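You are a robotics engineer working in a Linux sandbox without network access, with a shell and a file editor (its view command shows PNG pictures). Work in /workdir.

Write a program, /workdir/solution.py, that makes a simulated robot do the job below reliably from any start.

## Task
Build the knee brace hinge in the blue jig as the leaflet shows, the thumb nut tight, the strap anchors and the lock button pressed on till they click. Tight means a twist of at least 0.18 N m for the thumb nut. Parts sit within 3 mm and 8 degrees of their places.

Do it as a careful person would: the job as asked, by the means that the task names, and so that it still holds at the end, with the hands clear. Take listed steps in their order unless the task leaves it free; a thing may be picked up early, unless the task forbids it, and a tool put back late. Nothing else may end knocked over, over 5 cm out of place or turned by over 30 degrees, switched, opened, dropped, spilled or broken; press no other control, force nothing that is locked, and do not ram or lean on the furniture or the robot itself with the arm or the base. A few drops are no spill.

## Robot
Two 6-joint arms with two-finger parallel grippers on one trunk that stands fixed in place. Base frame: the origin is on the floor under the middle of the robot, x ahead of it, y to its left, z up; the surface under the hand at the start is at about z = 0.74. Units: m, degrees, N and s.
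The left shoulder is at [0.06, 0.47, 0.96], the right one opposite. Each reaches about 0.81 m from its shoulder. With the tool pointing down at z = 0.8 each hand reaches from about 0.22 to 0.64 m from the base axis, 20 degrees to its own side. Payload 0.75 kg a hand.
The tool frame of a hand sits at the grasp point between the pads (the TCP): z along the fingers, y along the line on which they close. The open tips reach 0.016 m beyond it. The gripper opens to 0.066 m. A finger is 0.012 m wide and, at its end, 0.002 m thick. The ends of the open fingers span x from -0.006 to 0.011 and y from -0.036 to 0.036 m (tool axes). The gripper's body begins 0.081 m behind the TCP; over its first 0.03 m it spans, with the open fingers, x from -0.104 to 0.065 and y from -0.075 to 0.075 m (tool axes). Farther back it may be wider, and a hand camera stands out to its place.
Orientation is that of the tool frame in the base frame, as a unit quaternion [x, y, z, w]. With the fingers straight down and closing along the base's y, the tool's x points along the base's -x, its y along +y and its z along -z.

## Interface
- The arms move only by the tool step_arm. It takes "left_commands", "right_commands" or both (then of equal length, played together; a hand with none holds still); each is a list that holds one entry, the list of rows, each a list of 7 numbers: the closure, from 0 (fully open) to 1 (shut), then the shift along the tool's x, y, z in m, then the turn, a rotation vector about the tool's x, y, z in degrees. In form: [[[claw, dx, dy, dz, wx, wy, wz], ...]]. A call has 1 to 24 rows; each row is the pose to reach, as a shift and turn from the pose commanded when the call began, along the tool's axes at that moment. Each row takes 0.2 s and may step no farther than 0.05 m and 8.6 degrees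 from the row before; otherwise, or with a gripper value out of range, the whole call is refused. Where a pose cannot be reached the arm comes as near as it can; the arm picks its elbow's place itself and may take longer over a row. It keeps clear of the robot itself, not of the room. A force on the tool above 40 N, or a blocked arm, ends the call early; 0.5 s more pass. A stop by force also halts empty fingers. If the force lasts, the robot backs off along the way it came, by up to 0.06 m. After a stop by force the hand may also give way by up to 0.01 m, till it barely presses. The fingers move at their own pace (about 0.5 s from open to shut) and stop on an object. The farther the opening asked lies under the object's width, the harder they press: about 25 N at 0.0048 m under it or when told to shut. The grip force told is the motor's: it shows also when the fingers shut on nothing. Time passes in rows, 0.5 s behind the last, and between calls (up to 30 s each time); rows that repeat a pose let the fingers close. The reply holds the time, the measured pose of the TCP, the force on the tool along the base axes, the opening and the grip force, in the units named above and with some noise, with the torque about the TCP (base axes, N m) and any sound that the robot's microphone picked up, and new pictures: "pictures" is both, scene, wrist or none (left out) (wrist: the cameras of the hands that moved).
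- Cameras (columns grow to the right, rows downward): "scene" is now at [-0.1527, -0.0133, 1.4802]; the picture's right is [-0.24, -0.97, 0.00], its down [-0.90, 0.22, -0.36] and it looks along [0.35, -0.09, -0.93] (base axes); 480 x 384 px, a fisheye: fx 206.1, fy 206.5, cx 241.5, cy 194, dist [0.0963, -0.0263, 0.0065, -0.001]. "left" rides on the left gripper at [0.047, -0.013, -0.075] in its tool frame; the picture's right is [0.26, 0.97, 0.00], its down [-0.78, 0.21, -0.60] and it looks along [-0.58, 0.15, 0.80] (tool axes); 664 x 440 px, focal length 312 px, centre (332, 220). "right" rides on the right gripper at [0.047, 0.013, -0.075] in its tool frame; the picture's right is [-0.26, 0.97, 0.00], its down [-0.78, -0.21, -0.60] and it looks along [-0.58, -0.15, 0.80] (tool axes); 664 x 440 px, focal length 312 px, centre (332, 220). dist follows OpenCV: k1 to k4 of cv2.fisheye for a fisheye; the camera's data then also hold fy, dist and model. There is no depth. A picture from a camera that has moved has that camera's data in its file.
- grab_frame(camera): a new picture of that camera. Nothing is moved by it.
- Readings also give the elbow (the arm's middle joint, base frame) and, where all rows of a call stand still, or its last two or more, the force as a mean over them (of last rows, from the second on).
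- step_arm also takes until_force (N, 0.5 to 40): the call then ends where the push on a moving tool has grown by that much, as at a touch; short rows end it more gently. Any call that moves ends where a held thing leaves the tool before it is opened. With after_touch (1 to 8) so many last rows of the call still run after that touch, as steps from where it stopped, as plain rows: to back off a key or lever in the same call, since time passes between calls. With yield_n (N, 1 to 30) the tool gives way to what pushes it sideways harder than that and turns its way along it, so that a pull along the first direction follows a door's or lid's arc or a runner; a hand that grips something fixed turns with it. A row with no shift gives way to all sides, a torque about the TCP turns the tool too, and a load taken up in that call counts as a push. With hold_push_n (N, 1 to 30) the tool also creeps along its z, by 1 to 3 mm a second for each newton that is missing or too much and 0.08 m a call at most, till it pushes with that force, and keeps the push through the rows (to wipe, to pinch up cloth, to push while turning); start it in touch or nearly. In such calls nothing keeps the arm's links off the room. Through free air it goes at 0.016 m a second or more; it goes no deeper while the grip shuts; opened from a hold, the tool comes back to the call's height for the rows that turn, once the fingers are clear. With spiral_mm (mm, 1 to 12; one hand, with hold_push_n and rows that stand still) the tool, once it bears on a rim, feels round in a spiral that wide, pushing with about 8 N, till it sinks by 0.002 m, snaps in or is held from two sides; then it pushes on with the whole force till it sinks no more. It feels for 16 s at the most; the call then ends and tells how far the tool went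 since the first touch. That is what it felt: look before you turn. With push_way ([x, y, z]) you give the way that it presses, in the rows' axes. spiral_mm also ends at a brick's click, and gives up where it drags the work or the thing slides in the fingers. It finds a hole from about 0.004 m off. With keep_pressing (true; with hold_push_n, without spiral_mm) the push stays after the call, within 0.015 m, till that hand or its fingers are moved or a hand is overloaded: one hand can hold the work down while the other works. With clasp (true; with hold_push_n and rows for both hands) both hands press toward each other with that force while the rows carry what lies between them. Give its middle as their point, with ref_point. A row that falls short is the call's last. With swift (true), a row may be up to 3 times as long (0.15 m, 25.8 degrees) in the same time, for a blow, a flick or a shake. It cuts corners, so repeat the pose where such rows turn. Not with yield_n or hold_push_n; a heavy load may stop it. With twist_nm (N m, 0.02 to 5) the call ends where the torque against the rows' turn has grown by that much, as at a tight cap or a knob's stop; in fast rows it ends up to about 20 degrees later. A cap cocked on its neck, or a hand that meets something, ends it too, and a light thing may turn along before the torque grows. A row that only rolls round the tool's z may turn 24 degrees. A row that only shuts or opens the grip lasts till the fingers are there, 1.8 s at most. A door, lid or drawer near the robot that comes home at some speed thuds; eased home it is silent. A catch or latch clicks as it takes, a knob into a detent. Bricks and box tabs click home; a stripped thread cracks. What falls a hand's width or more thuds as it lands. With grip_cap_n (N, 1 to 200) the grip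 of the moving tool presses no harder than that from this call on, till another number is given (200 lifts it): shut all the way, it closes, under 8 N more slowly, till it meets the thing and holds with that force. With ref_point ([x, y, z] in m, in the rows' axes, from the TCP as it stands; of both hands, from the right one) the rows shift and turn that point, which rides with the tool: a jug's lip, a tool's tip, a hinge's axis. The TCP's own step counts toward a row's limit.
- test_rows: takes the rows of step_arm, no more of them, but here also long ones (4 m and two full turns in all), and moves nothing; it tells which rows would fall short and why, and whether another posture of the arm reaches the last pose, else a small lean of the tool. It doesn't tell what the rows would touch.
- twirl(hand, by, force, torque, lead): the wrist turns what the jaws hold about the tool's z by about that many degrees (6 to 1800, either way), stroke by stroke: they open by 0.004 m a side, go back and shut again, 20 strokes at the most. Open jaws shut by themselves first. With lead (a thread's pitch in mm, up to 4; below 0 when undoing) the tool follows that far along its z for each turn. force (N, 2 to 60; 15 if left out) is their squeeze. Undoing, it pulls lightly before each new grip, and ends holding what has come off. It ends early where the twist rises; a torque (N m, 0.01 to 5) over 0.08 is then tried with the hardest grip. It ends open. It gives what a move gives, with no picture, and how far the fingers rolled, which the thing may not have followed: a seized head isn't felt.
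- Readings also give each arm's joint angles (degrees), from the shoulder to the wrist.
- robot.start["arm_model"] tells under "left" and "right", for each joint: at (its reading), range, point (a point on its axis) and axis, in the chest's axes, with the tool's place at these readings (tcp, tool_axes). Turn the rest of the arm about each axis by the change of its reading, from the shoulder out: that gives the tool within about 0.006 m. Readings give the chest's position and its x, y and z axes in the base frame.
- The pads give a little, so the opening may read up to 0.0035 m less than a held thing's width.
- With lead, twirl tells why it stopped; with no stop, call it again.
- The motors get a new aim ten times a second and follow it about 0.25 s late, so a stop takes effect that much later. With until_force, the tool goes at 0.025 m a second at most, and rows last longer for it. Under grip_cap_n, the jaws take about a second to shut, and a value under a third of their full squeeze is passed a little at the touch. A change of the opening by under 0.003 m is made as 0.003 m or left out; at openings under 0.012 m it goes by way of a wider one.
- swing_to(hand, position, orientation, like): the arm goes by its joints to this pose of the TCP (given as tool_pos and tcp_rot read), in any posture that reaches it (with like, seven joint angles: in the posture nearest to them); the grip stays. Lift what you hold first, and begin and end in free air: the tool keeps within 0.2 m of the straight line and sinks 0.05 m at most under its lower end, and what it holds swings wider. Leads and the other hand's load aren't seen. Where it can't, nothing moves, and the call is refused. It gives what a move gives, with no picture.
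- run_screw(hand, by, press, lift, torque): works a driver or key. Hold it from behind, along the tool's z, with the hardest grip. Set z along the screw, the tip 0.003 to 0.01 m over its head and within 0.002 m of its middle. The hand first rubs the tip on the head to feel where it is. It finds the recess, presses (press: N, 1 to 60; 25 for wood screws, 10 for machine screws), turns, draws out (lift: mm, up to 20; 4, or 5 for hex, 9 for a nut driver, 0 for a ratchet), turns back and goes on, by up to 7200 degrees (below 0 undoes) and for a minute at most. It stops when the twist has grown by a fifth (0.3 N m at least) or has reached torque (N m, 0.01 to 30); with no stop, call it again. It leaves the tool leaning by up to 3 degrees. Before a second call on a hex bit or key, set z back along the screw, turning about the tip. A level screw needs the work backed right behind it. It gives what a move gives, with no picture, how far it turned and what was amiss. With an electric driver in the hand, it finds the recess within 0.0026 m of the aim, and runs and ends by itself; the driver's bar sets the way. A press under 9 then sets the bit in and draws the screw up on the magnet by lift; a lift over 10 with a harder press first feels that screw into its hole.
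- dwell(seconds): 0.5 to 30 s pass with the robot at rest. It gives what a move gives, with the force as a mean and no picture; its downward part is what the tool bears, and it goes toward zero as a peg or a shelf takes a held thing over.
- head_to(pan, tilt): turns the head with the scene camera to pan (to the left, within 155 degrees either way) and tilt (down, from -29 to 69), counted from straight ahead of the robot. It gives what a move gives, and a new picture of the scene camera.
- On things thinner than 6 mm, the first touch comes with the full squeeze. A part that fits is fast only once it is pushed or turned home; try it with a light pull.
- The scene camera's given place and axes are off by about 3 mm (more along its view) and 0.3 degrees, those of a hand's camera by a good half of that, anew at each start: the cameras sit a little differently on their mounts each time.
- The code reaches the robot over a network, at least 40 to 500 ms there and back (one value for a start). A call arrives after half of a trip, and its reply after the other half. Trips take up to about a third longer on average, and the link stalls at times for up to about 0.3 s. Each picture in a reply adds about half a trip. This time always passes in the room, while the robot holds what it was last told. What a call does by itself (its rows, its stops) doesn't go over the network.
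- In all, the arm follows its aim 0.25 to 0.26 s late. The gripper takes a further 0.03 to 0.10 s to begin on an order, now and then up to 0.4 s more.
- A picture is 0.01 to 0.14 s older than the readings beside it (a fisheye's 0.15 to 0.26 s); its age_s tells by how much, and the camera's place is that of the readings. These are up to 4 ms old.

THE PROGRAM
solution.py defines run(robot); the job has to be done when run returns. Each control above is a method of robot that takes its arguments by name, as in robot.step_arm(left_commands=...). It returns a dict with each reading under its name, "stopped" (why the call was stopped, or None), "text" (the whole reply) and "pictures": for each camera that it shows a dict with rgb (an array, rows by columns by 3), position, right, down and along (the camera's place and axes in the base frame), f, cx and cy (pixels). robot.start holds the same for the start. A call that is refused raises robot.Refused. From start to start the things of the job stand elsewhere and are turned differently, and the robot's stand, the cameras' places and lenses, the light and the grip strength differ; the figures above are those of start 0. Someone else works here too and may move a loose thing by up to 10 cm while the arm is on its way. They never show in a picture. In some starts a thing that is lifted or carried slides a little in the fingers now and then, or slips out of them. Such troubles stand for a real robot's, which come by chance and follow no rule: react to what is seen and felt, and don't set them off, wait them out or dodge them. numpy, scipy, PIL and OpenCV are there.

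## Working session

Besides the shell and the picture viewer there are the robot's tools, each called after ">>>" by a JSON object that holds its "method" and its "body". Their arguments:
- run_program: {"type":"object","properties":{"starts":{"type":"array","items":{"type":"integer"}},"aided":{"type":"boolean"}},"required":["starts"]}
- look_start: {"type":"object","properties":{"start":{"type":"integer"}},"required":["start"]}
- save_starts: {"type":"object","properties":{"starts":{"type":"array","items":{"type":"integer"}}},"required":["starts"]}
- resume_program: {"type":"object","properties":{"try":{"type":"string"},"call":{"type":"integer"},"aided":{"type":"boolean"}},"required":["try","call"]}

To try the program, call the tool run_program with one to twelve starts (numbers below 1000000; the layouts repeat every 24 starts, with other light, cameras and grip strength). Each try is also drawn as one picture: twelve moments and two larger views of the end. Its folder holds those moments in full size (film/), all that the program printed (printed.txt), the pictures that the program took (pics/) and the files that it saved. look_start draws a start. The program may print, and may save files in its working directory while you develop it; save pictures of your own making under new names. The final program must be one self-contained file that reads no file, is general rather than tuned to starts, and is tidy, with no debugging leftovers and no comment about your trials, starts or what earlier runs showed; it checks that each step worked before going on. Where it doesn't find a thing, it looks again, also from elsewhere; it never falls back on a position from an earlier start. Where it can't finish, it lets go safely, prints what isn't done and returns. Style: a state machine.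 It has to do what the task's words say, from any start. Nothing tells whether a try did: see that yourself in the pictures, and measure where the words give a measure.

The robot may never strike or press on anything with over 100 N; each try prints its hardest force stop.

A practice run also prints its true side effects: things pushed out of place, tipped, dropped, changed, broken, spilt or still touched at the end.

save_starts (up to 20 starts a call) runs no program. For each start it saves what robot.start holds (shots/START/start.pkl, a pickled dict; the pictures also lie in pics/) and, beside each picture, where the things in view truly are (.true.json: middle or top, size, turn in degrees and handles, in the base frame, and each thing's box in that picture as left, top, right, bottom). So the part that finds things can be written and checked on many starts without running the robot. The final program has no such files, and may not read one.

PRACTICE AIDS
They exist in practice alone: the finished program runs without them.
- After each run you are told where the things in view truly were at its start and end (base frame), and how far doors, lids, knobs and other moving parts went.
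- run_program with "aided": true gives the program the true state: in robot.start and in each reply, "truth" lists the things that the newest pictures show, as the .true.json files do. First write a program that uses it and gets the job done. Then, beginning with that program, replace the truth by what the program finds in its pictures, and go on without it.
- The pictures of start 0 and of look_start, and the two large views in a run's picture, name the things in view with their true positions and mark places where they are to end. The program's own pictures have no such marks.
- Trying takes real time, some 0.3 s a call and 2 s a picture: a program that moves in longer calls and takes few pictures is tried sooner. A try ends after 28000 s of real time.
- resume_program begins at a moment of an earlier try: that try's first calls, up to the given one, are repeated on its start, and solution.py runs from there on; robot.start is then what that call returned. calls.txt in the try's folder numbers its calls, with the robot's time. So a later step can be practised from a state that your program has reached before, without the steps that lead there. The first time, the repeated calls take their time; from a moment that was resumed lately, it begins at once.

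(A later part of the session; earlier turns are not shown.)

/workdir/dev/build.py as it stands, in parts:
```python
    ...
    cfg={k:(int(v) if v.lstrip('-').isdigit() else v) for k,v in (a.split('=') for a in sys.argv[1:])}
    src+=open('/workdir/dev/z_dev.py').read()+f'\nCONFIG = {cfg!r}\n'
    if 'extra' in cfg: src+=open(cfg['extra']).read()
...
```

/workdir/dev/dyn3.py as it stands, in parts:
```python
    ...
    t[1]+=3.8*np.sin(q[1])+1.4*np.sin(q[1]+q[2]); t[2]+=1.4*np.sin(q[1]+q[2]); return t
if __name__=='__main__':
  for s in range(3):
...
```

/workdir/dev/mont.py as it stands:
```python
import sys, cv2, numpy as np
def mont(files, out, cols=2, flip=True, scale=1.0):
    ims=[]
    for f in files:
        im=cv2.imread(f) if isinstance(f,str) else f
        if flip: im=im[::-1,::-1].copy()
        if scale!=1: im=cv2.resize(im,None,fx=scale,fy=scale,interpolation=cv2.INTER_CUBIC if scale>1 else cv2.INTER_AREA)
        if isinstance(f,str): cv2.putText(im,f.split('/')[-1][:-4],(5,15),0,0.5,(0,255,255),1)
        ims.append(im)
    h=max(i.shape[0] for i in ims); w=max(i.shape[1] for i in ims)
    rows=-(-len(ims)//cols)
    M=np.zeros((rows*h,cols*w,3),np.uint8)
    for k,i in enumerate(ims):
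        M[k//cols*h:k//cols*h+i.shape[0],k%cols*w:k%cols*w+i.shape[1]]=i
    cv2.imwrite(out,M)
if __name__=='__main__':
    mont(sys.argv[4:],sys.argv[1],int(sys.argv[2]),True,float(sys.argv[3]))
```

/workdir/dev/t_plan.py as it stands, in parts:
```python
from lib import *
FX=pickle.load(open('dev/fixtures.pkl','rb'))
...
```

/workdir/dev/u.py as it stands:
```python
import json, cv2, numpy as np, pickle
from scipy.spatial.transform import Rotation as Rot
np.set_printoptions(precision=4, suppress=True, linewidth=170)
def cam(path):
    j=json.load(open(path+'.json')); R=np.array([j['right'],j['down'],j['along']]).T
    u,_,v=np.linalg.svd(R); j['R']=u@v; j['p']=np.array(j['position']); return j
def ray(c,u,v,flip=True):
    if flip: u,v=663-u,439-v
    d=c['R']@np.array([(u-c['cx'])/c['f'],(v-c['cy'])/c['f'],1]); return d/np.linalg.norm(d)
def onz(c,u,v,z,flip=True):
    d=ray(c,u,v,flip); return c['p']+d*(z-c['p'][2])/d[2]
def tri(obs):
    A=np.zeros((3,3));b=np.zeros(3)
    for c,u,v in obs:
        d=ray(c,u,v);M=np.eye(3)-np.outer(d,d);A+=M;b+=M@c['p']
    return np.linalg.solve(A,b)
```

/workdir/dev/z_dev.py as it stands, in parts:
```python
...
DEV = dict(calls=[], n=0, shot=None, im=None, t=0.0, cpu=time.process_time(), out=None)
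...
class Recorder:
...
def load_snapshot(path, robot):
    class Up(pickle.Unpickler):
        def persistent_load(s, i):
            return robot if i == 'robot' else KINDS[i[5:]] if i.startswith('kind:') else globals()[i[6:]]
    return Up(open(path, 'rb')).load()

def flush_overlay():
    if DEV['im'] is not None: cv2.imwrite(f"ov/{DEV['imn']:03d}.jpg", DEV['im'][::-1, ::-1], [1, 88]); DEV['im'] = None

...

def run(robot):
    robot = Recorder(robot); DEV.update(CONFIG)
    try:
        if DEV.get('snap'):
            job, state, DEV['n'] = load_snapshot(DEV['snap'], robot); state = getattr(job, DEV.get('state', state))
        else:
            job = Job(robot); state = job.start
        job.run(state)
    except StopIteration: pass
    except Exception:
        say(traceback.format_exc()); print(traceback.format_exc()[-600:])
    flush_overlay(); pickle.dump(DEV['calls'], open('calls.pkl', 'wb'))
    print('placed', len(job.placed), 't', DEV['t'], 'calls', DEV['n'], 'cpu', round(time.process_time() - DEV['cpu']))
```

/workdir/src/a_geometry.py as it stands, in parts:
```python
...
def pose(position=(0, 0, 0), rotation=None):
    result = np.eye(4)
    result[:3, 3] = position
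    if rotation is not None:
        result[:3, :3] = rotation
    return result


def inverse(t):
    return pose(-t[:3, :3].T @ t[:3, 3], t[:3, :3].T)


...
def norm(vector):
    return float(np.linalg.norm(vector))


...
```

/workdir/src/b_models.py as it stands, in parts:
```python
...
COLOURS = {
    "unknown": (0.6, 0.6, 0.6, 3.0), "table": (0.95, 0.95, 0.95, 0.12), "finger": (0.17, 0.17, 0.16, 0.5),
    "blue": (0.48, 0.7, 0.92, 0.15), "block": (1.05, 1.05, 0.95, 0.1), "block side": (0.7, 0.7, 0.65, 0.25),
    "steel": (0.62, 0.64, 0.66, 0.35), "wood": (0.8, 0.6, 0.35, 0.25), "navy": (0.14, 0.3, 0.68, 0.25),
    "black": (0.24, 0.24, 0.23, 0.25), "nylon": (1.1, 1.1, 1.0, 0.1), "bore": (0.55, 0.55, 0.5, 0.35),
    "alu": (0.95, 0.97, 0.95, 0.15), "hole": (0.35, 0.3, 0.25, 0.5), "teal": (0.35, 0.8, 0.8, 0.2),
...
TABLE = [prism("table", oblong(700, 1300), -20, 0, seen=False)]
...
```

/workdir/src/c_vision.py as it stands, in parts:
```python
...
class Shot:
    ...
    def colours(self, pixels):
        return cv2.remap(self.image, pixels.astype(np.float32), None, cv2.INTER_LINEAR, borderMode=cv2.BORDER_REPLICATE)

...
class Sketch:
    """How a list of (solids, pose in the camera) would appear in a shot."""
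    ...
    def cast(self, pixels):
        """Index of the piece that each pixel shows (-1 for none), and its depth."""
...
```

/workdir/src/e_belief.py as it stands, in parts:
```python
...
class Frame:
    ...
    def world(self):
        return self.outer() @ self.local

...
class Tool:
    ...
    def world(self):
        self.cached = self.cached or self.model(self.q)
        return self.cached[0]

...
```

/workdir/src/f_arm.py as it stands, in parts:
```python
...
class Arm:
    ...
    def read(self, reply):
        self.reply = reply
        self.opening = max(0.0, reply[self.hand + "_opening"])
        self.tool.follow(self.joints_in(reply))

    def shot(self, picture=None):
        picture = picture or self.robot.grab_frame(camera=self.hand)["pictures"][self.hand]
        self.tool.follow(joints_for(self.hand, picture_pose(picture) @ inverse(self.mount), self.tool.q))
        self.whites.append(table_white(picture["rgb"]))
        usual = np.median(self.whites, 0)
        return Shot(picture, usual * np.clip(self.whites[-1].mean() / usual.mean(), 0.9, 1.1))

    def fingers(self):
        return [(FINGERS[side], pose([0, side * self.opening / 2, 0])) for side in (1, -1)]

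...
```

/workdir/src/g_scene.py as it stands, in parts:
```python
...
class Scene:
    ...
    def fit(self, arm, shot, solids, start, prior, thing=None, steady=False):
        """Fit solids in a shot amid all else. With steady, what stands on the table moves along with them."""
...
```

>>> {"method": "run_program", "body": {"starts": [0,1,2]}}

```text
start 0: the program ran to its end; ended at 109 s after 61 calls; force stops 0; side effects: none; picture: runs/013_start0/film.png
truly, at the start (base frame, m): round knee pad middle [0.657, 0.335, 0.745], turned -87.0 degrees; hinge hub middle [0.684, 0.426, 0.763], turned -90.0 degrees; long thigh bar middle [0.455, 0.146, 0.764], turned -93.0 degrees; nylon washer middle [0.388, -0.019, 0.759], turned -93.0 degrees; short calf bar middle [0.4, 0.157, 0.76], turned -93.0 degrees; nylon washer middle [0.442, -0.082, 0.759], turned -93.0 degrees; angle plate middle [0.41, -0.201, 0.762], turned -93.0 degrees; green stop pin middle [0.385, -0.08, 0.765], turned -93.0 degrees; red stop pin middle [0.383, -0.122, 0.765], turned -93.0 degrees; padded cuff middle [0.406, 0.33, 0.753], turned -112.0 degrees; padded cuff middle [0.417, 0.427, 0.753], turned -110.0 degrees; padded cuff middle [0.462, -0.322, 0.753], turned -86.0 degrees; padded cuff middle [0.509, -0.473, 0.753], turned -72.0 degrees; thumb nut middle [0.656, -0.278, 0.752], turned -113.0 degrees; lock button middle [0.771, -0.35, 0.747], turned -117.0 degrees; strap anchor middle [0.57, 0.363, 0.747], turned -79.0 degrees
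truly, at the end (base frame, m): round knee pad middle [0.657, 0.335, 0.745], turned -87.0 degrees; hinge hub middle [0.684, 0.426, 0.763], turned -90.0 degrees; long thigh bar middle [0.455, 0.146, 0.764], turned -93.0 degrees; short calf bar middle [0.4, 0.157, 0.76], turned -93.0 degrees; angle plate middle [0.41, -0.201, 0.762], turned -93.0 degrees; padded cuff middle [0.591, 0.205, 0.772], turned -90.0 degrees; padded cuff middle [0.592, 0.115, 0.772], turned -90.0 degrees; padded cuff middle [0.462, -0.322, 0.753], turned -86.0 degrees; padded cuff middle [0.509, -0.473, 0.753], turned -72.0 degrees; thumb nut middle [0.656, -0.278, 0.752], turned -113.0 degrees; lock button middle [0.771, -0.35, 0.747], turned -117.0 degrees; strap anchor middle [0.57, 0.363, 0.747], turned -79.0 degrees; strap anchor middle [0.675, -0.339, 0.747], turned -89.0 degrees; strap anchor middle [0.571, -0.384, 0.747], turned -85.0 degrees; hinge parts board middle [0.42, 0.009, 0.752], turned -93.0 degrees; knee brace hinge leaflet middle [0.815, 0.077, 0.873], turned -91.0 degrees
placed 2 t 108.6 calls 61 cpu 12

start 1: the program ran to its end; ended at 115 s after 70 calls; force stops 0; side effects: none; picture: runs/013_start1/film.png
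truly, at the start (base frame, m): round knee pad middle [0.74, 0.311, 0.745], turned -93.0 degrees; hinge hub middle [0.752, 0.439, 0.763], turned -98.0 degrees; nylon washer middle [0.436, -0.013, 0.759], turned -91.0 degrees; long thigh bar middle [0.439, 0.156, 0.764], turned -91.0 degrees; nylon washer middle [0.379, -0.012, 0.759], turned -91.0 degrees; short calf bar middle [0.384, 0.165, 0.76], turned -91.0 degrees; nylon washer middle [0.435, -0.073, 0.759], turned -91.0 degrees; angle plate middle [0.408, -0.193, 0.762], turned -91.0 degrees; green stop pin middle [0.378, -0.073, 0.765], turned -91.0 degrees; red stop pin middle [0.377, -0.115, 0.765], turned -91.0 degrees; padded cuff middle [0.441, 0.34, 0.753], turned -92.0 degrees; padded cuff middle [0.46, 0.477, 0.753], turned -93.0 degrees; padded cuff middle [0.431, -0.287, 0.753], turned -93.0 degrees; padded cuff middle [0.448, -0.414, 0.753], turned -83.0 degrees; thumb nut middle [0.658, -0.316, 0.752], turned -128.0 degrees; strap anchor middle [0.582, 0.363, 0.747], turned -102.0 degrees
truly, at the end (base frame, m): round knee pad middle [0.74, 0.311, 0.745], turned -93.0 degrees; hinge hub middle [0.752, 0.439, 0.763], turned -98.0 degrees; long thigh bar middle [0.439, 0.156, 0.764], turned -91.0 degrees; short calf bar middle [0.384, 0.165, 0.76], turned -91.0 degrees; angle plate middle [0.408, -0.193, 0.762], turned -91.0 degrees; padded cuff middle [0.593, 0.115, 0.772], turned -91.0 degrees; padded cuff middle [0.591, 0.206, 0.772], turned -90.0 degrees; padded cuff middle [0.431, -0.287, 0.753], turned -93.0 degrees; padded cuff middle [0.448, -0.414, 0.753], turned -83.0 degrees; thumb nut middle [0.658, -0.316, 0.752], turned -128.0 degrees; lock button middle [0.674, -0.442, 0.747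], turned -70.0 degrees; strap anchor middle [0.582, 0.363, 0.747], turned -102.0 degrees; strap anchor middle [0.471, 0.408, 0.747], turned -85.0 degrees; strap anchor middle [0.526, -0.258, 0.747], turned -76.0 degrees; strap anchor middle [0.55, -0.371, 0.747], turned -91.0 degrees; hinge parts board middle [0.41, 0.017, 0.752], turned -91.0 degrees
placed 2 t 114.5 calls 70 cpu 13

start 2: the program ran to its end; ended at 149 s after 78 calls; force stops 0; side effects: none; picture: runs/013_start2/film.png
truly, at the start (base frame, m): round knee pad middle [0.661, 0.317, 0.745], turned -116.0 degrees; hinge hub middle [0.765, 0.428, 0.763], turned -77.0 degrees; nylon washer middle [0.466, -0.029, 0.759], turned -91.0 degrees; long thigh bar middle [0.469, 0.14, 0.764], turned -91.0 degrees; nylon washer middle [0.409, -0.027, 0.759], turned -91.0 degrees; short calf bar middle [0.414, 0.15, 0.76], turned -91.0 degrees; nylon washer middle [0.465, -0.088, 0.759], turned -91.0 degrees; angle plate middle [0.437, -0.208, 0.762], turned -91.0 degrees; green stop pin middle [0.408, -0.088, 0.765], turned -91.0 degrees; red stop pin middle [0.407, -0.13, 0.765], turned -91.0 degrees; padded cuff middle [0.434, 0.323, 0.753], turned -103.0 degrees; padded cuff middle [0.431, 0.448, 0.753], turned -59.0 degrees; padded cuff middle [0.459, -0.313, 0.753], turned -93.0 degrees; padded cuff middle [0.429, -0.433, 0.753], turned -66.0 degrees; thumb nut middle [0.694, -0.278, 0.752], turned -73.0 degrees; lock button middle [0.769, -0.41, 0.747], turned -92.0 degrees
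truly, at the end (base frame, m): round knee pad middle [0.661, 0.317, 0.745], turned -116.0 degrees; hinge hub middle [0.765, 0.428, 0.763], turned -77.0 degrees; long thigh bar middle [0.469, 0.14, 0.764], turned -91.0 degrees; short calf bar middle [0.414, 0.15, 0.76], turned -91.0 degrees; angle plate middle [0.437, -0.208, 0.762], turned -91.0 degrees; padded cuff middle [0.591, 0.205, 0.772], turned -90.0 degrees; padded cuff middle [0.592, 0.115, 0.772], turned -90.0 degrees; padded cuff middle [0.459, -0.313, 0.753], turned -93.0 degrees; padded cuff middle [0.429, -0.433, 0.753], turned -66.0 degrees; thumb nut middle [0.694, -0.278, 0.752], turned -73.0 degrees; lock button middle [0.769, -0.41, 0.747], turned -92.0 degrees; strap anchor middle [0.547, 0.322, 0.747], turned -96.0 degrees; strap anchor middle [0.543, 0.427, 0.747], turned -97.0 degrees; strap anchor middle [0.557, -0.303, 0.747], turned -127.0 degrees; strap anchor middle [0.588, -0.397, 0.747], turned -61.0 degrees; hinge parts board middle [0.439, 0.002, 0.752], turned -91.0 degrees
placed 2 t 148.4 calls 78 cpu 13
```

```bash
cd /workdir; grep -v "  ? " runs/013_start0/log.txt | cut -c1-150
```

```text
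[  0    0.0] == start step 0 cpu 0
[  3    4.9] == survey step 0 cpu 0
[  5    8.9]   right jig 0.82 n311 tries 1 d [-3.  -2.4 -4.  -2.5 -1.4  4.6] s 4
[  5    8.9]   right tray 0.97 n60 tries 1 d [ 0.5  4.1 -0.4  0.1 -0.1 -1.2] s 1
[  7   12.5]   right jig 0.70 n10 tries 1 d [-0.4 -0.3 -0.9 -0.1  0.   0.1] s 0
[  7   12.5]   right tray 0.88 n15 tries 1 d [-0.5 -0.9 -1.1 -0.1 -0.1  0.2] s 1
[  7   12.5]   + anchor [ 0.573 -0.38 ] 6 d [-0.3  0.   0.3  0.1  0.2  0. ] s 0
[  7   12.5]   + anchor [ 0.678 -0.333] -179 d [-1.  -0.2  0.8 -0.   0.  -0.1] s 0
[  7   12.5]   + nut [ 0.657 -0.272] 8 d [-1.2 -0.5  1.  -0.  -0.1  0.8] s 0
[  7   12.5]   + cuff [ 0.462 -0.319] 5 d [-0.1 -0.1  0.3 -0.3  0.1  0. ] s 0
[  7   12.5]   + button [ 0.773 -0.344] -23 d [-3.6 -0.2  2.1  0.1 -0.   4.2] s 0
[  9   17.3]   right jig 0.87 n96 tries 1 d [-0.7 -1.5 -1.2 -0.1 -0.5  0.2] s 2
[ 11   21.4]   right jig 0.82 n62 tries 1 d [ 0.  -0.1  0.5 -0.  -0.1  0.1] s 0
[ 14   29.9]   left jig 0.86 n308 tries 1 d [ 4.6 -1.3 -4.6  2.2 -1.1 -2.1] s 5
[ 14   29.9]   left tray 0.97 n69 tries 1 d [-0.1 -0.  -0.7  0.  -0.   0.1] s 1
[ 16   33.6]   left jig 0.78 n47 tries 1 d [-2.4 -1.8  0.  -0.1  0.  -0.2] s 2
[ 16   33.6]   left tray 0.94 n33 tries 1 d [-0.4 -0.1  0.2 -0.   0.1  0. ] s 0
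[ 16   33.6]   + anchor [0.579 0.451] 35 d [ 0.4  0.1 -0.5 -0.   0.   0. ] s 0
[ 16   33.6]   + anchor [0.569 0.363] 11 d [ 0.1 -0.  -0.2  0.   0.1  0. ] s 0
[ 16   33.6]   + hub [0.678 0.427] 0 d [-0.3 -0.   0.2  0.   0.2  0. ] s 0
[ 16   33.6]   + cuff [0.405 0.331] 158 d [-0.3  0.2  1.   0.2  0.9 -0.1] s 0
[ 18   38.2]   left jig 0.90 n155 tries 1 d [ 0.  -1.4  0.8 -0.1 -0.3 -0. ] s 2
[ 20   42.1]   left jig 0.81 n116 tries 1 d [-1.4  0.4  0.4  0.1 -0.1 -0.1] s 1
[ 20   42.1] missing ['cuff', 'cuff', 'pad']
[ 20   42.1] == choose step 0 cpu 9
[ 20   42.1] plan cuff left cost 2.3 tilt 15 drop 0.0
[ 20   42.1] == pick step 0 cpu 9
[ 22   46.8]   left jig 0.87 n128 tries 1 d [-0.2  1.4  0.2  0.2 -0.2  0.2] s 1
[ 22   46.8]   left tray 0.95 n40 tries 1 d [-1.  -0.  -0.3 -0.   0.  -0.1] s 1
[ 22   46.8]   left cuff 0.99 n216 d [-0.4 -0.1  0.3  0.1 -0.   0. ] s 1
[ 26   53.1]   left jig 0.86 n144 tries 1 d [ 0.6  0.1  0.5  0.1 -0.2  0.1] s 1
[ 26   53.1]   left tray 0.95 n40 tries 1 d [-0.6 -0.1 -0.3  0.  -0.  -0.1] s 0
[ 26   53.1]   left cuff 0.99 n150 d [-0.1  0.1  0.3 -0.   0.   0. ] s 1
[ 27   55.0]   grasp: miss [0.3 1.5 0.2] [ 0.2 -0.4  0.2] F [ 0. -0.  1.] open 61.9
[ 28   56.2]   opening 49.3 of 50
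[ 29   58.1] == place step 0 cpu 10
[ 31   61.9]   left jig 0.80 n99 tries 1 d [ 0.9 -0.  -0.8  0.  -0.2  0. ] s 1
[ 31   61.9]   left cuff 0.93 n182 d [ 0.4  0.  -0.3 -0.3 -0.3 -0.5] s 1
[ 33   65.2]   left jig 0.89 n74 tries 1 d [ 0.1  0.3  0.5 -0.1 -0.2  0.1] s 1
[ 33   65.2]   left cuff 0.93 n185 d [ 0.1 -0.  -0.1 -0.  -0.1 -0. ] s 0
[ 33   65.2]   hover: miss [0.  0.  0.1] [ 0.1 -0.1 -0.4] F [-4.  2.  0.] open 49.3
[ 34   67.0]   entry: miss [-0.2  0.5  1.9] [ 0.1 -0.4 -0.4] F [ 1. -1.  1.] open 49.3
[ 35   67.0]   left jig 0.87 n84 tries 1 d [-0.3  0.2  0.9 -0.3 -0.1 -0.1] s 1
[ 35   67.0]   left cuff 0.92 n173 d [-0.1  0.   0.1  0.   0.1  0. ] s 0
[ 35   67.0]   entry: miss [-0.3  0.2  1.9] [ 0.4 -0.2 -0.4] F [ 1. -1.  1.] open 49.3
[ 36   68.5]   seat: miss [-0.2  0.2  0.7] [ 0.3 -0.3 -0.5] F [-1.  1.  1.] open 49.3
[ 40   73.0]   left jig 0.81 n225 tries 1 d [ 0.2  0.5 -0.5  0.2  0.1  0.1] s 2
[ 40   73.0]   left cuff 0.99 n202 d [-0.   0.1  0.4 -0.1 -0.3 -0.5] s 2
[ 40   73.0] placed cuff [True] [-0.   0.1  0.2 -0.1 -0.3 -0.5]
[ 40   73.0] == choose step 1 cpu 10
[ 40   73.0] == search step 1 cpu 10
[ 42   76.9]   left jig 0.77 n23 tries 1 d [-0.1 -0.3  0.2 -0.  -0.  -0.1] s 0
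[ 42   76.9]   left tray 0.94 n31 tries 1 d [-0.5 -0.3  0.3 -0.   0.  -0. ] s 0
[ 42   76.9]   + cuff [0.416 0.426] 160 d [-0.2 -0.1  0.4  0.1  0.4  0.1] s 0
[ 42   76.9] == choose step 1 cpu 11
[ 42   76.9] plan cuff left cost 4.3 tilt 39 drop 0.0
[ 42   76.9] == pick step 1 cpu 11
[ 44   83.2]   left jig 0.00 n0 tries 7 d [0. 0. 0. 0. 0. 0.] s 0
[ 44   83.2]   left tray 0.90 n19 tries 1 d [-0.8 -0.8  1.9 -0.2 -0.2 -0.1] s 1
[ 44   83.2]   left cuff 0.99 n174 d [-0.4 -1.3  0.6 -0.1 -0.1 -0.1] s 1
[ 46   87.1]   left jig 0.00 n0 tries 7 d [0. 0. 0. 0. 0. 0.] s 0
[ 46   87.1]   left tray 0.00 n0 tries 7 d [0. 0. 0. 0. 0. 0.] s 0
[ 46   87.1]   left cuff 0.96 n163 d [ 0.5 -0.   0.2 -0.2 -0.2 -0. ] s 2
[ 48   90.3]   grasp: miss [0.8 0.9 0.2] [0.1 0.2 0.3] F [0. 0. 1.] open 61.9
[ 49   91.5]   opening 49.3 of 50
[ 50   93.1] == place step 1 cpu 12
[ 52   97.5]   left jig 0.76 n132 tries 1 d [ 0.4  0.4 -0.4  0.2  0.2 -0. ] s 3
[ 52   97.5]   left cuff 0.93 n196 d [ 1.5  0.3 -0.1  0.2 -0.1  0. ] s 6
[ 54  100.8]   left jig 0.53 n90 tries 1 d [ 0.3  0.2 -0.6  0.1 -0.1  0. ] s 1
[ 54  100.8]   left cuff 0.94 n207 d [ 0.3 -0.1 -0.1 -0.2 -0.1 -0.1] s 1
[ 54  100.8]   hover: miss [-0.5 -0.1 -0.4] [-0.1  0.1 -0.3] F [-2.  2.  1.] open 49.3
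[ 55  102.7]   entry: miss [0.5 0.1 2.4] [-0.3 -0.1 -0.1] F [-1.  2.  1.] open 49.3
[ 56  102.7]   left jig 0.54 n89 tries 1 d [ 0.1  0.  -0.1  0.2 -0.2 -0.1] s 1
[ 56  102.7]   left cuff 0.90 n197 d [ 0.3 -0.  -0.1 -0.1 -0.1 -0.1] s 1
[ 56  102.7]   entry: miss [-0.1  0.5  2.5] [-0.2  0.  -0.1] F [-1.  2.  1.] open 49.3
[ 57  104.2]   seat: miss [1.4 0.5 2.2] [-0.4 -0.3  0.3] F [-1.  1.  0.] open 49.3
[ 61  108.6]   left jig 0.66 n171 tries 1 d [-0.4 -0.1 -0.3 -0.   0.2  0. ] s 1
[ 61  108.6]   left cuff 0.94 n172 d [ 1.1  0.5  0.3 -0.1 -0.4  0.1] s 6
[ 61  108.6] placed cuff [True] [ 1.   0.5  0.3 -0.1 -0.4  0.1]
[ 61  108.6] == choose step 2 cpu 12
```

```bash
cd /workdir; grep  "  ? \| + \|missing" runs/013_start2/log.txt | cut -c1-110 | head -120
```

```text
[  7   14.0]   ? anchor [ 0.592 -0.396] score 0.95 support 0.96 n44 plain 1.00
[  7   14.0]   ? anchor [ 0.56  -0.304] score 0.95 support 0.96 n50 plain 1.00
[  7   14.0]   ? anchor [ 0.712 -0.276] score 0.93 support 0.28 n9 plain 1.00
[  7   14.0]   ? anchor [ 0.376 -0.612] score 0.80 support 0.20 n14 plain 0.84
[  7   14.0]   ? anchor [ 0.688 -0.28 ] score 0.67 support 0.25 n9 plain 1.00
[  7   14.0]   ? cuff [ 0.484 -0.32 ] score 0.47 support 0.17 n15 plain 0.98
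[  7   14.0]   ? cuff [ 0.452 -0.32 ] score 0.43 support 0.97 n65 plain 0.94
[  7   14.0]   ? cuff [ 0.416 -0.308] score 0.43 support 0.36 n29 plain 0.88
[  7   14.0]   ? cuff [ 0.448 -0.62 ] score 0.37 support 0.20 n22 plain 1.00
[  7   14.0]   ? cuff [ 0.508 -0.312] score 0.37 support 0.14 n14 plain 1.00
[  7   14.0]   ? button [ 0.756 -0.408] score 0.69 support 0.87 n19 plain 1.00
[  7   14.0]   ? button [ 0.736 -0.42 ] score 0.31 support 0.20 n5 plain 1.00
[  7   14.0]   ? hub [ 0.72 -0.28] score 0.68 support 0.23 n10 plain 1.00
[  7   14.0]   ? hub [ 0.592 -0.4  ] score 0.62 support 0.17 n9 plain 1.00
[  7   14.0]   ? hub [ 0.572 -0.3  ] score 0.61 support 0.29 n16 plain 1.00
[  7   14.0]   ? hub [ 0.38  -0.624] score 0.60 support 0.18 n11 plain 0.54
[  7   14.0]   ? hub [ 0.476 -0.62 ] score 0.47 support 0.15 n8 plain 1.00
[  7   14.0]   ? nut [ 0.7  -0.28] score 0.97 support 0.93 n28 plain 1.00
[  7   14.0]   ? nut [ 0.58  -0.396] score 0.87 support 0.39 n11 plain 1.00
[  7   14.0]   ? nut [ 0.552 -0.308] score 0.85 support 0.43 n15 plain 1.00
[  7   14.0]   ? nut [ 0.676 -0.284] score 0.75 support 0.93 n26 plain 1.00
[  7   14.0]   ? nut [ 0.372 -0.604] score 0.68 support 0.22 n10 plain 0.97
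[  7   14.0]   + anchor [ 0.561 -0.306] 143 d [-0.1 -0.   0.1  0.1  0.1  0.1] s 0
[  7   14.0]   + anchor [ 0.592 -0.399] 29 d [-0.1  0.   0.2 -0.  -0.   0.1] s 0
[  7   14.0]   + nut [ 0.699 -0.28 ] 16 d [-0.2 -0.1  0.2 -0.1 -0.  -0.9] s 0
[  7   14.0]   + cuff [ 0.462 -0.315] 176 d [-0.2 -0.2  0.5 -0.1  0.2  0. ] s 0
[  7   14.0]   + button [ 0.771 -0.413] -1 d [-3.4  0.3  2.   0.1 -0.   0.6] s 0
[  9   19.8]   ? anchor [ 0.636 -0.608] score 0.78 support 0.13 n8 plain 0.76
[  9   19.8]   ? anchor [ 0.652 -0.624] score 0.51 support 0.05 n3 plain 0.82
[  9   19.8]   ? anchor [ 0.756 -0.64 ] score 0.49 support 0.02 n1 plain 0.91
[  9   19.8]   ? anchor [ 0.728 -0.64 ] score 0.49 support 0.07 n3 plain 1.00
[  9   19.8]   ? anchor [ 0.72  -0.284] score 0.47 support 0.12 n3 plain 0.63
[  9   19.8]   ? cuff [ 0.816 -0.456] score 0.56 support 0.22 n13 plain 0.76
[  9   19.8]   ? cuff [ 0.816 -0.428] score 0.53 support 0.19 n14 plain 1.00
[  9   19.8]   ? cuff [ 0.792 -0.444] score 0.46 support 0.12 n7 plain 0.90
[  9   19.8]   ? cuff [ 0.716 -0.612] score 0.41 support 0.01 n1 plain 0.87
[  9   19.8]   ? cuff [ 0.82 -0.4 ] score 0.40 support 0.08 n6 plain 1.00
[  9   19.8]   ? hub [ 0.64  -0.624] score 0.60 support 0.17 n8 plain 0.47
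[  9   19.8]   ? hub [ 0.664 -0.624] score 0.38 support 0.14 n8 plain 0.60
[  9   19.8]   ? hub [ 0.64 -0.6 ] score 0.37 support 0.11 n5 plain 0.49
[  9   19.8]   ? hub [ 0.716 -0.264] score 0.36 support 0.00 n0 plain 0.29
[  9   19.8]   ? hub [ 0.62  -0.612] score 0.33 support 0.42 n17 plain 0.31
[ 11   24.7]   ? anchor [ 0.516 -0.64 ] score 0.59 support 0.30 n12 plain 0.97
[ 11   24.7]   ? anchor [ 0.52  -0.616] score 0.58 support 0.38 n17 plain 0.97
[ 11   24.7]   ? anchor [ 0.44 -0.64] score 0.55 support 0.08 n5 plain 1.00
[ 11   24.7]   ? anchor [ 0.408 -0.588] score 0.53 support 0.11 n4 plain 0.45
[ 11   24.7]   ? anchor [ 0.484 -0.64 ] score 0.52 support 0.12 n6 plain 1.00
[ 11   24.7]   ? cuff [ 0.812 -0.468] score 0.59 support 0.16 n9 plain 1.00
[ 11   24.7]   ? cuff [ 0.816 -0.432] score 0.54 support 0.21 n12 plain 1.00
[ 11   24.7]   ? cuff [ 0.816 -0.508] score 0.50 support 0.20 n10 plain 1.00
[ 11   24.7]   ? cuff [ 0.816 -0.532] score 0.46 support 0.19 n9 plain 1.00
[ 11   24.7]   ? cuff [ 0.816 -0.408] score 0.44 support 0.14 n9 plain 1.00
[ 11   24.7]   ? hub [ 0.504 -0.64 ] score 0.40 support 0.22 n9 plain 0.97
[ 11   24.7]   ? hub [ 0.532 -0.612] score 0.38 support 0.17 n7 plain 0.62
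[ 11   24.7]   ? hub [ 0.416 -0.628] score 0.34 support 0.28 n12 plain 0.51
[ 11   24.7]   ? hub [ 0.528 -0.64 ] score 0.33 support 0.24 n4 plain 0.40
[ 11   24.7]   ? hub [ 0.508 -0.616] score 0.32 support 0.16 n8 plain 1.00
[ 16   38.2]   ? anchor [0.544 0.428] score 0.94 support 0.96 n51 plain 1.00
[ 16   38.2]   ? anchor [0.752 0.416] score 0.83 support 0.38 n12 plain 1.00
[ 16   38.2]   ? anchor [0.548 0.324] score 0.83 support 0.96 n53 plain 1.00
[ 16   38.2]   ? anchor [0.74  0.436] score 0.79 support 0.30 n9 plain 1.00
[ 16   38.2]   ? anchor [0.728 0.416] score 0.68 support 0.36 n13 plain 1.00
[ 16   38.2]   ? cuff [0.44  0.324] score 0.49 support 0.98 n92 plain 0.92
[ 16   38.2]   ? cuff [0.412 0.316] score 0.42 support 0.14 n12 plain 0.84
[ 16   38.2]   ? cuff [0.436 0.456] score 0.39 support 0.58 n58 plain 1.00
[ 16   38.2]   ? cuff [0.452 0.628] score 0.39 support 0.01 n1 plain 0.99
[ 16   38.2]   ? cuff [0.416 0.436] score 0.37 support 0.11 n10 plain 1.00
[ 16   38.2]   ? pad [0.66 0.32] score 0.31 support 0.94 n32 plain 1.00
[ 16   38.2]   ? hub [0.752 0.428] score 0.79 support 0.73 n30 plain 1.00
[ 16   38.2]   ? hub [0.544 0.432] score 0.57 support 0.22 n13 plain 1.00
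[ 16   38.2]   ? hub [0.548 0.328] score 0.52 support 0.09 n5 plain 1.00
[ 16   38.2]   ? hub [0.756 0.404] score 0.35 support 0.74 n29 plain 1.00
[ 16   38.2]   ? hub [0.736 0.444] score 0.34 support 0.71 n29 plain 1.00
[ 16   38.2]   + anchor [0.545 0.427] 173 d [-0.1 -0.   0.1  0.   0.2  0. ] s 0
[ 16   38.2]   + anchor [0.549 0.322] 175 d [-0.2  0.1  0.2  0.2  0.2 -0. ] s 0
[ 16   38.2]   + cuff [0.435 0.324] 167 d [-0.4  0.2  0.9  0.2  0.6 -0.1] s 0
[ 16   38.2]   + pad [0.662 0.317] 2 d [-0.3  0.1  0.2  0.   0.3 -0.8] s 0
[ 16   38.2]   + hub [0.76  0.427] 134 d [-1.8 -0.2  1.2  0.1 -0.   1.7] s 0
[ 18   43.5]   ? cuff [0.772 0.264] score 0.40 support 0.17 n10 plain 0.65
[ 18   43.5]   ? cuff [0.704 0.628] score 0.39 support 0.01 n1 plain 1.00
[ 18   43.5]   ? cuff [0.66  0.636] score 0.35 support 0.00 n0 plain 0.47
[ 18   43.5]   ? cuff [0.788 0.292] score 0.35 support 0.18 n11 plain 1.00
[ 18   43.5]   ? cuff [0.62  0.276] score 0.35 support 0.31 n23 plain 0.75
[ 20   48.0]   ? cuff [0.44  0.452] score 0.41 support 0.33 n37 plain 0.83
[ 20   48.0]   ? cuff [0.748 0.628] score 0.40 support 0.02 n1 plain 0.95
[ 20   48.0]   ? cuff [0.488 0.636] score 0.38 support 0.00 n0 plain 1.00
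[ 20   48.0]   ? cuff [0.46  0.632] score 0.37 support 0.02 n2 plain 0.98
[ 20   48.0]   ? cuff [0.452 0.472] score 0.36 support 0.24 n19 plain 0.78
[ 20   48.0] missing ['cuff', 'cuff']
[ 49   98.3]   ? cuff [0.444 0.628] score 0.39 support 0.02 n2 plain 0.96
[ 49   98.3]   ? cuff [0.432 0.46 ] score 0.37 support 0.98 n97 plain 1.00
[ 49   98.3]   ? cuff [0.412 0.436] score 0.37 support 0.11 n11 plain 1.00
[ 49   98.3]   ? cuff [0.364 0.212] score 0.35 support 0.27 n26 plain 0.63
[ 49   98.3]   ? cuff [0.396 0.636] score 0.35 support 0.00 n0 plain 0.60
[ 49   98.3]   + cuff [0.43  0.449] 31 d [-0.5 -0.4  1.3 -0.4  0.8  0. ] s 0
```

```bash
cd /workdir; ls runs/013_start0 runs/013_start0/pics | head -40 | tr '\n' ' '; cat > dev/ov.py <<'E'
"""ov.py run cols scale n1 n2 ... -> /tmp/a.png"""
import sys,glob; sys.path.insert(0,'/workdir/dev')
from mont import mont
r=glob.glob(f'/workdir/runs/{sys.argv[1]}*')[0] if not sys.argv[1].startswith('/') else sys.argv[1]
import os
fs=[f'{r}/ov/{int(n):03d}.jpg' for n in sys.argv[4:]]
mont([f for f in fs if os.path.exists(f)],'/tmp/a.png',int(sys.argv[2]),False,float(sys.argv[3]))
E
python3 dev/ov.py 013_start0 3 0.8 7 9 11 16 18 20 26 33 54
```

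```text
runs/013_start0: calls.pkl calls.txt film film.png log.txt ov pics printed.txt snap solution.py  runs/013_start0/pics: 000_left.json 000_left.png 000_right.json 000_right.png 000_scene.json 000_scene.png 003_scene.json 003_scene.png 005_right.json 005_right.png 008_right.json 008_right.png 010_right.json 010_right.png 013_right.json 013_right.png 017_left.json 017_left.png 019_left.json 019_left.png 022_left.json 022_left.png 024_left.json 024_left.png 027_left.json 027_left.png 032_left.json 
```

View /tmp/a.png

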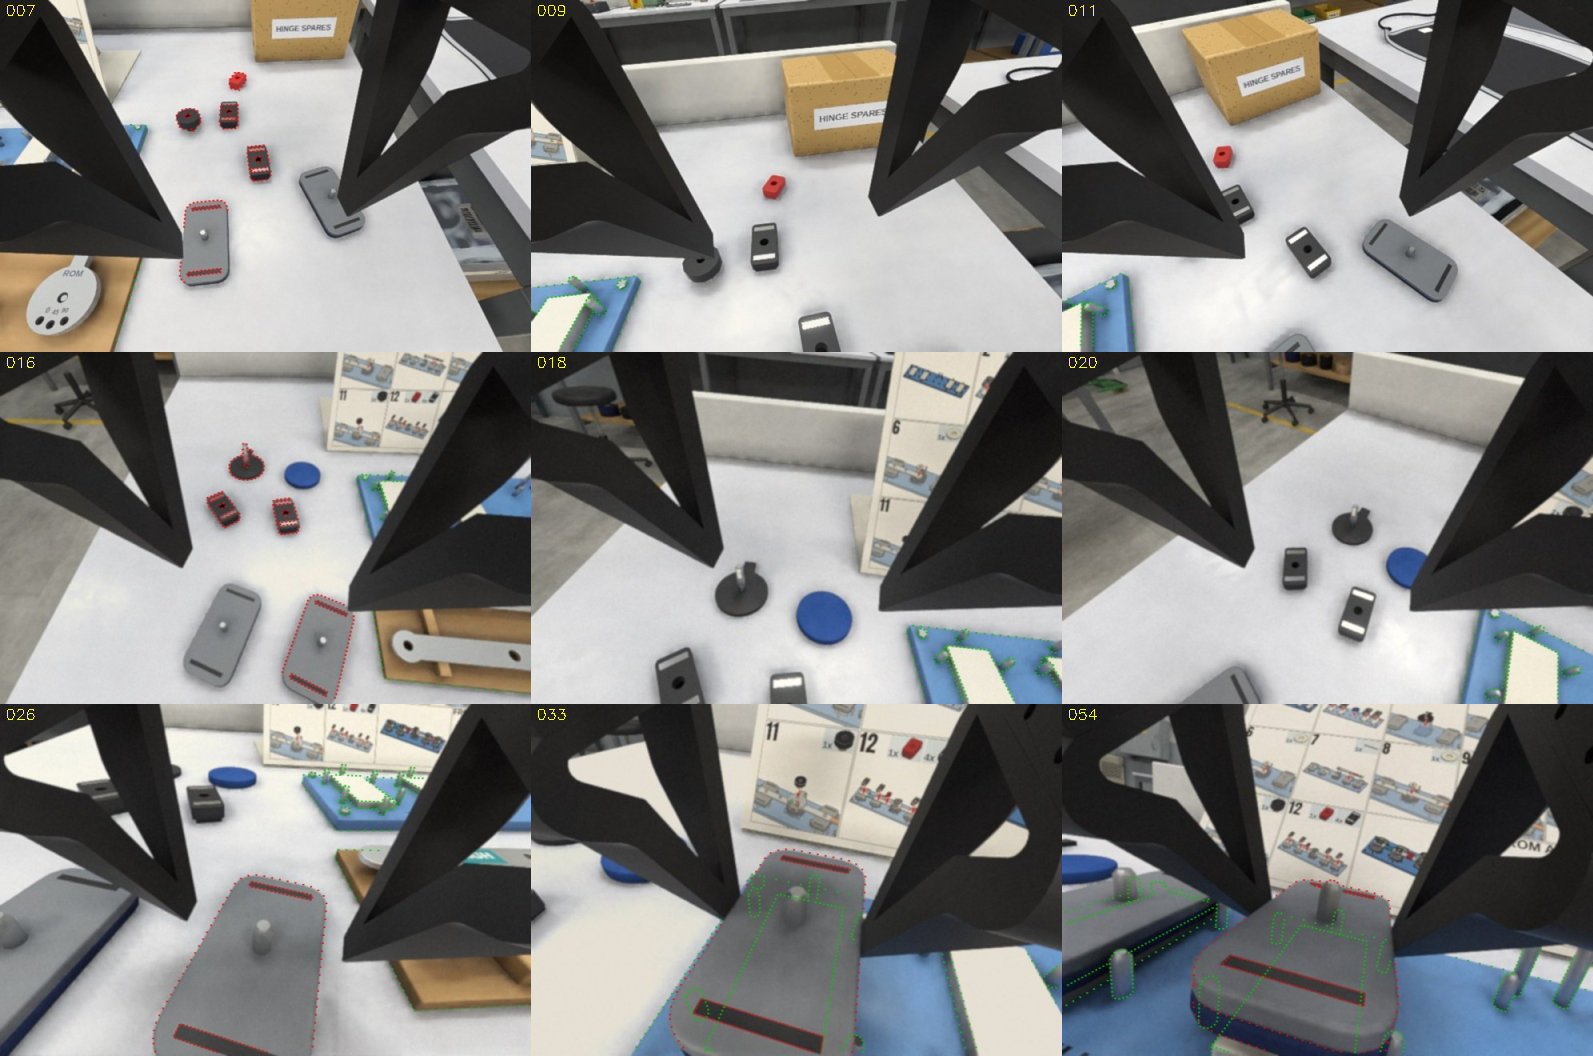

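```bash
cd /workdir; head -24 runs/013_start0/calls.txt | tr '\n' ';'; python3 - <<'E'
import pickle
C=pickle.load(open('/workdir/runs/013_start0/calls.pkl','rb'))
for n,name,kw,r in C[:14]: print(n,name,r.get('t'),[len(v[0]) for k,v in kw.items() if 'commands' in k])
print(C[4][3])
E
ls runs/013_start0/pics/*.png | tail -5; tail -2 runs/013_start0/calls.txt
```

```text
1 1.9 s swing_to;2 3.5 s swing_to;3 4.9 s head_to;4 8.9 s step_arm;5 9.0 s grab_frame;6 12.5 s step_arm;7 12.7 s grab_frame;8 17.3 s step_arm;9 17.4 s grab_frame;10 21.4 s step_arm;11 21.6 s grab_frame;12 26.2 s step_arm;13 29.9 s step_arm;14 30.0 s grab_frame;15 33.6 s step_arm;16 33.7 s grab_frame;17 38.2 s step_arm;18 38.3 s grab_frame;19 42.1 s step_arm;20 42.2 s grab_frame;21 46.8 s step_arm;22 46.9 s grab_frame;23 50.7 s step_arm;24 51.9 s step_arm;1 swing_to 1.9 []
2 swing_to 3.5 []
3 head_to 4.9 []
4 step_arm 8.9 [15]
5 grab_frame None []
6 step_arm 12.5 [13]
7 grab_frame None []
8 step_arm 17.3 [11]
9 grab_frame None []
10 step_arm 21.4 [11]
11 grab_frame None []
12 step_arm 26.2 [12]
13 step_arm 29.9 [15]
14 grab_frame None []
{'stopped': None, 'text': 'taken', 'taken': '', 'pictures': {'right': {'position': array([ 0.3953, -0.1919,  1.019 ]), 'right': array([-0.3741,  0.9273,  0.0042]), 'down': array([0.7445, 0.2978, 0.5975]), 'along': array([ 0.5529,  0.2266, -0.8018]), 'f': 312.5, 'cx': 332.0, 'cy': 220.0, 'age_s': 0.045}}}
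runs/013_start0/pics/057_left.png
runs/013_start0/pics/065_left.png
runs/013_start0/pics/067_left.png
runs/013_start0/pics/070_left.png
runs/013_start0/pics/076_left.png
60 108.6 s step_arm
61 108.8 s grab_frame
```

```bash
cd /workdir; cat > dev/rp.py <<'E'
"""offline replay helpers"""
from lib import *
exec(open('/workdir/dev/z_dev.py').read().replace("def run(robot)","def dev_run(robot)"))
def rundir(r): return glob.glob(f'/workdir/runs/{r}*')[0]
def calls_of(r):
    d=rundir(r); C=pickle.load(open(d+'/calls.pkl','rb')); pics=[f for f in sorted(glob.glob(d+'/pics/*.png'),key=lambda f:int(os.path.basename(f).split('_')[0])) if not os.path.basename(f).startswith('000')]
    need=[p for n,name,kw,rep in C for p in rep['pictures'].values()]
    for p,f in zip(need,pics[len(pics)-len(need):] if C[0][0]>1 else pics): p['file']=f
    return C
def withrgb(rep):
    rep=dict(rep); rep['pictures']={c:dict(p,rgb=cv2.imread(p['file'])[...,::-1].copy()) for c,p in rep['pictures'].items()}; return rep
class Replay:
    class Refused(Exception): pass
    def __init__(s,r,after=0):
        s.C=[c for c in calls_of(r) if c[0]>after]; s.start=None
    def __getattr__(s,name):
        def call(**kw):
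            while s.C:
                n,nm,k,rep=s.C.pop(0)
                if nm==name: DEV['n']=n-1; return withrgb(rep)
            raise StopIteration
        return call
def snaps(r): return sorted(glob.glob(rundir(r)+'/snap/*.pkl'),key=os.path.getmtime)
def replay(r,snap,stop=99,out='/tmp/rp'):
    """snap: file name prefix such as 003_survey"""
    os.makedirs(out,exist_ok=True); f=[f for f in snaps(r) if os.path.basename(f).startswith(snap)][0]; os.chdir(out)
    rob=Recorder(Replay(r,int(os.path.basename(f).split('_')[0]))); job,state,DEV['n']=load_snapshot(f,rob); DEV.update(stop=stop,out=None,calls=[])
    try: job.run(getattr(job,state))
    except StopIteration: pass
    flush_overlay(); return job
if __name__=='__main__':
    os.system('rm -rf /tmp/rp'); replay(sys.argv[1],sys.argv[2],int(sys.argv[3]) if len(sys.argv)>3 else 99); print(open('/tmp/rp/log.txt').read())
E
cat > dev/colours.py <<'E'
import sys; sys.path.insert(0,'/workdir/dev')
exec(open('/workdir/dev/rp.py').read().split("if __name__")[0].replace('from lib import *',open('/workdir/dev/lib.py').read()))
S={}
def LOG(text,shot=None,arm=None,thing=None,fit=None,job=None,**k):
    if job is not None: LOG.job=job
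    if shot is None or fit.support<.7 or fit.count<15: return
    view=inverse(arm.camera.world()); sc=LOG.job.scene
    th=[(thing.kind.solids,fit.place)]+[(o.kind.solids,view@o.world()) for o in sc.things if o is not thing and not o.lost]+[(s,view@a.tool.world()@p) for a in sc.arms.values() for s,p in a.fingers()]+[(TABLE,view@pose([.69,0,.74]))]
    sk=Sketch(shot,th); px=np.dstack(np.meshgrid(np.arange(2,662,3.),np.arange(2,438,3.))); hit=sk.cast(px.reshape(-1,2))[0].reshape(px.shape[:2]); col=shot.colours(px)
    h=(hit+1).astype(np.uint8); core=cv2.erode(h,np.ones((3,3)))==cv2.dilate(h,np.ones((3,3)))
    own=np.array([p[0] for p in sk.pieces]+[-1])[hit]==0
    for c in np.unique(sk.colours[hit[core&own]]):
        m=core&own&(sk.colours[hit]==c)
        if m.sum()>3: v=col[m]; S.setdefault((list(COLOURS)[c],thing.name),[]).append(v[np.random.permutation(len(v))[:60]])
for r in sys.argv[1:]: replay(r,'003_survey')
for (c,n),v in sorted(S.items()):
    a=np.vstack(v); m=np.median(a,0); b=a@m/(m@m); off=a-b[:,None]*m
    print(f'{c:11s}{n:10s} n{len(v):3d} have {COLOURS[c]} med {m.round(2)} bright 10/90 {np.percentile(b,[10,90]).round(2)} off {np.percentile(np.linalg.norm(off,axis=1),[50,90]).round(3)}')
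E
python3 dev/colours.py 013_start0 013_start1 013_start2
```

```text
black      anchor     n 11 have (0.24, 0.24, 0.23, 0.25) med [0.33 0.33 0.33] bright 10/90 [0.59 1.17] off [0.006 0.011]
black      hub        n  3 have (0.24, 0.24, 0.23, 0.25) med [0.28 0.28 0.28] bright 10/90 [0.94 1.09] off [0.004 0.008]
black      nut        n  3 have (0.24, 0.24, 0.23, 0.25) med [0.3  0.29 0.29] bright 10/90 [0.72 1.14] off [0.008 0.014]
block      jig        n 37 have (1.05, 1.05, 0.95, 0.1) med [1.1  1.07 0.99] bright 10/90 [0.94 1.05] off [0.01  0.021]
block side jig        n 21 have (0.7, 0.7, 0.65, 0.25) med [0.4  0.43 0.45] bright 10/90 [0.75 1.36] off [0.018 0.044]
blue       jig        n 44 have (0.48, 0.7, 0.92, 0.15) med [0.48 0.66 0.84] bright 10/90 [0.77 1.13] off [0.017 0.041]
foam       cuff       n 18 have (0.12, 0.14, 0.28, 0.3) med [0.14 0.18 0.31] bright 10/90 [0.81 1.14] off [0.004 0.011]
navy       pad        n  2 have (0.14, 0.3, 0.68, 0.25) med [0.24 0.39 0.69] bright 10/90 [0.95 1.05] off [0.007 0.019]
red        button     n  2 have (0.85, 0.22, 0.2, 0.25) med [0.9  0.3  0.26] bright 10/90 [0.76 1.04] off [0.02  0.037]
shell      cuff       n 49 have (0.6, 0.62, 0.64, 0.18) med [0.53 0.54 0.55] bright 10/90 [0.81 1.18] off [0.005 0.01 ]
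slot       cuff       n 41 have (0.25, 0.25, 0.25, 0.3) med [0.25 0.24 0.24] bright 10/90 [0.84 1.29] off [0.003 0.007]
steel      cuff       n 42 have (0.62, 0.64, 0.66, 0.35) med [0.4 0.4 0.4] bright 10/90 [0.81 1.51] off [0.008 0.02 ]
steel      jig        n 28 have (0.62, 0.64, 0.66, 0.35) med [0.43 0.48 0.55] bright 10/90 [0.74 1.41] off [0.062 0.13 ]
wood       tray       n 22 have (0.8, 0.6, 0.35, 0.25) med [0.69 0.55 0.37] bright 10/90 [0.67 1.28] off [0.01  0.026]
```

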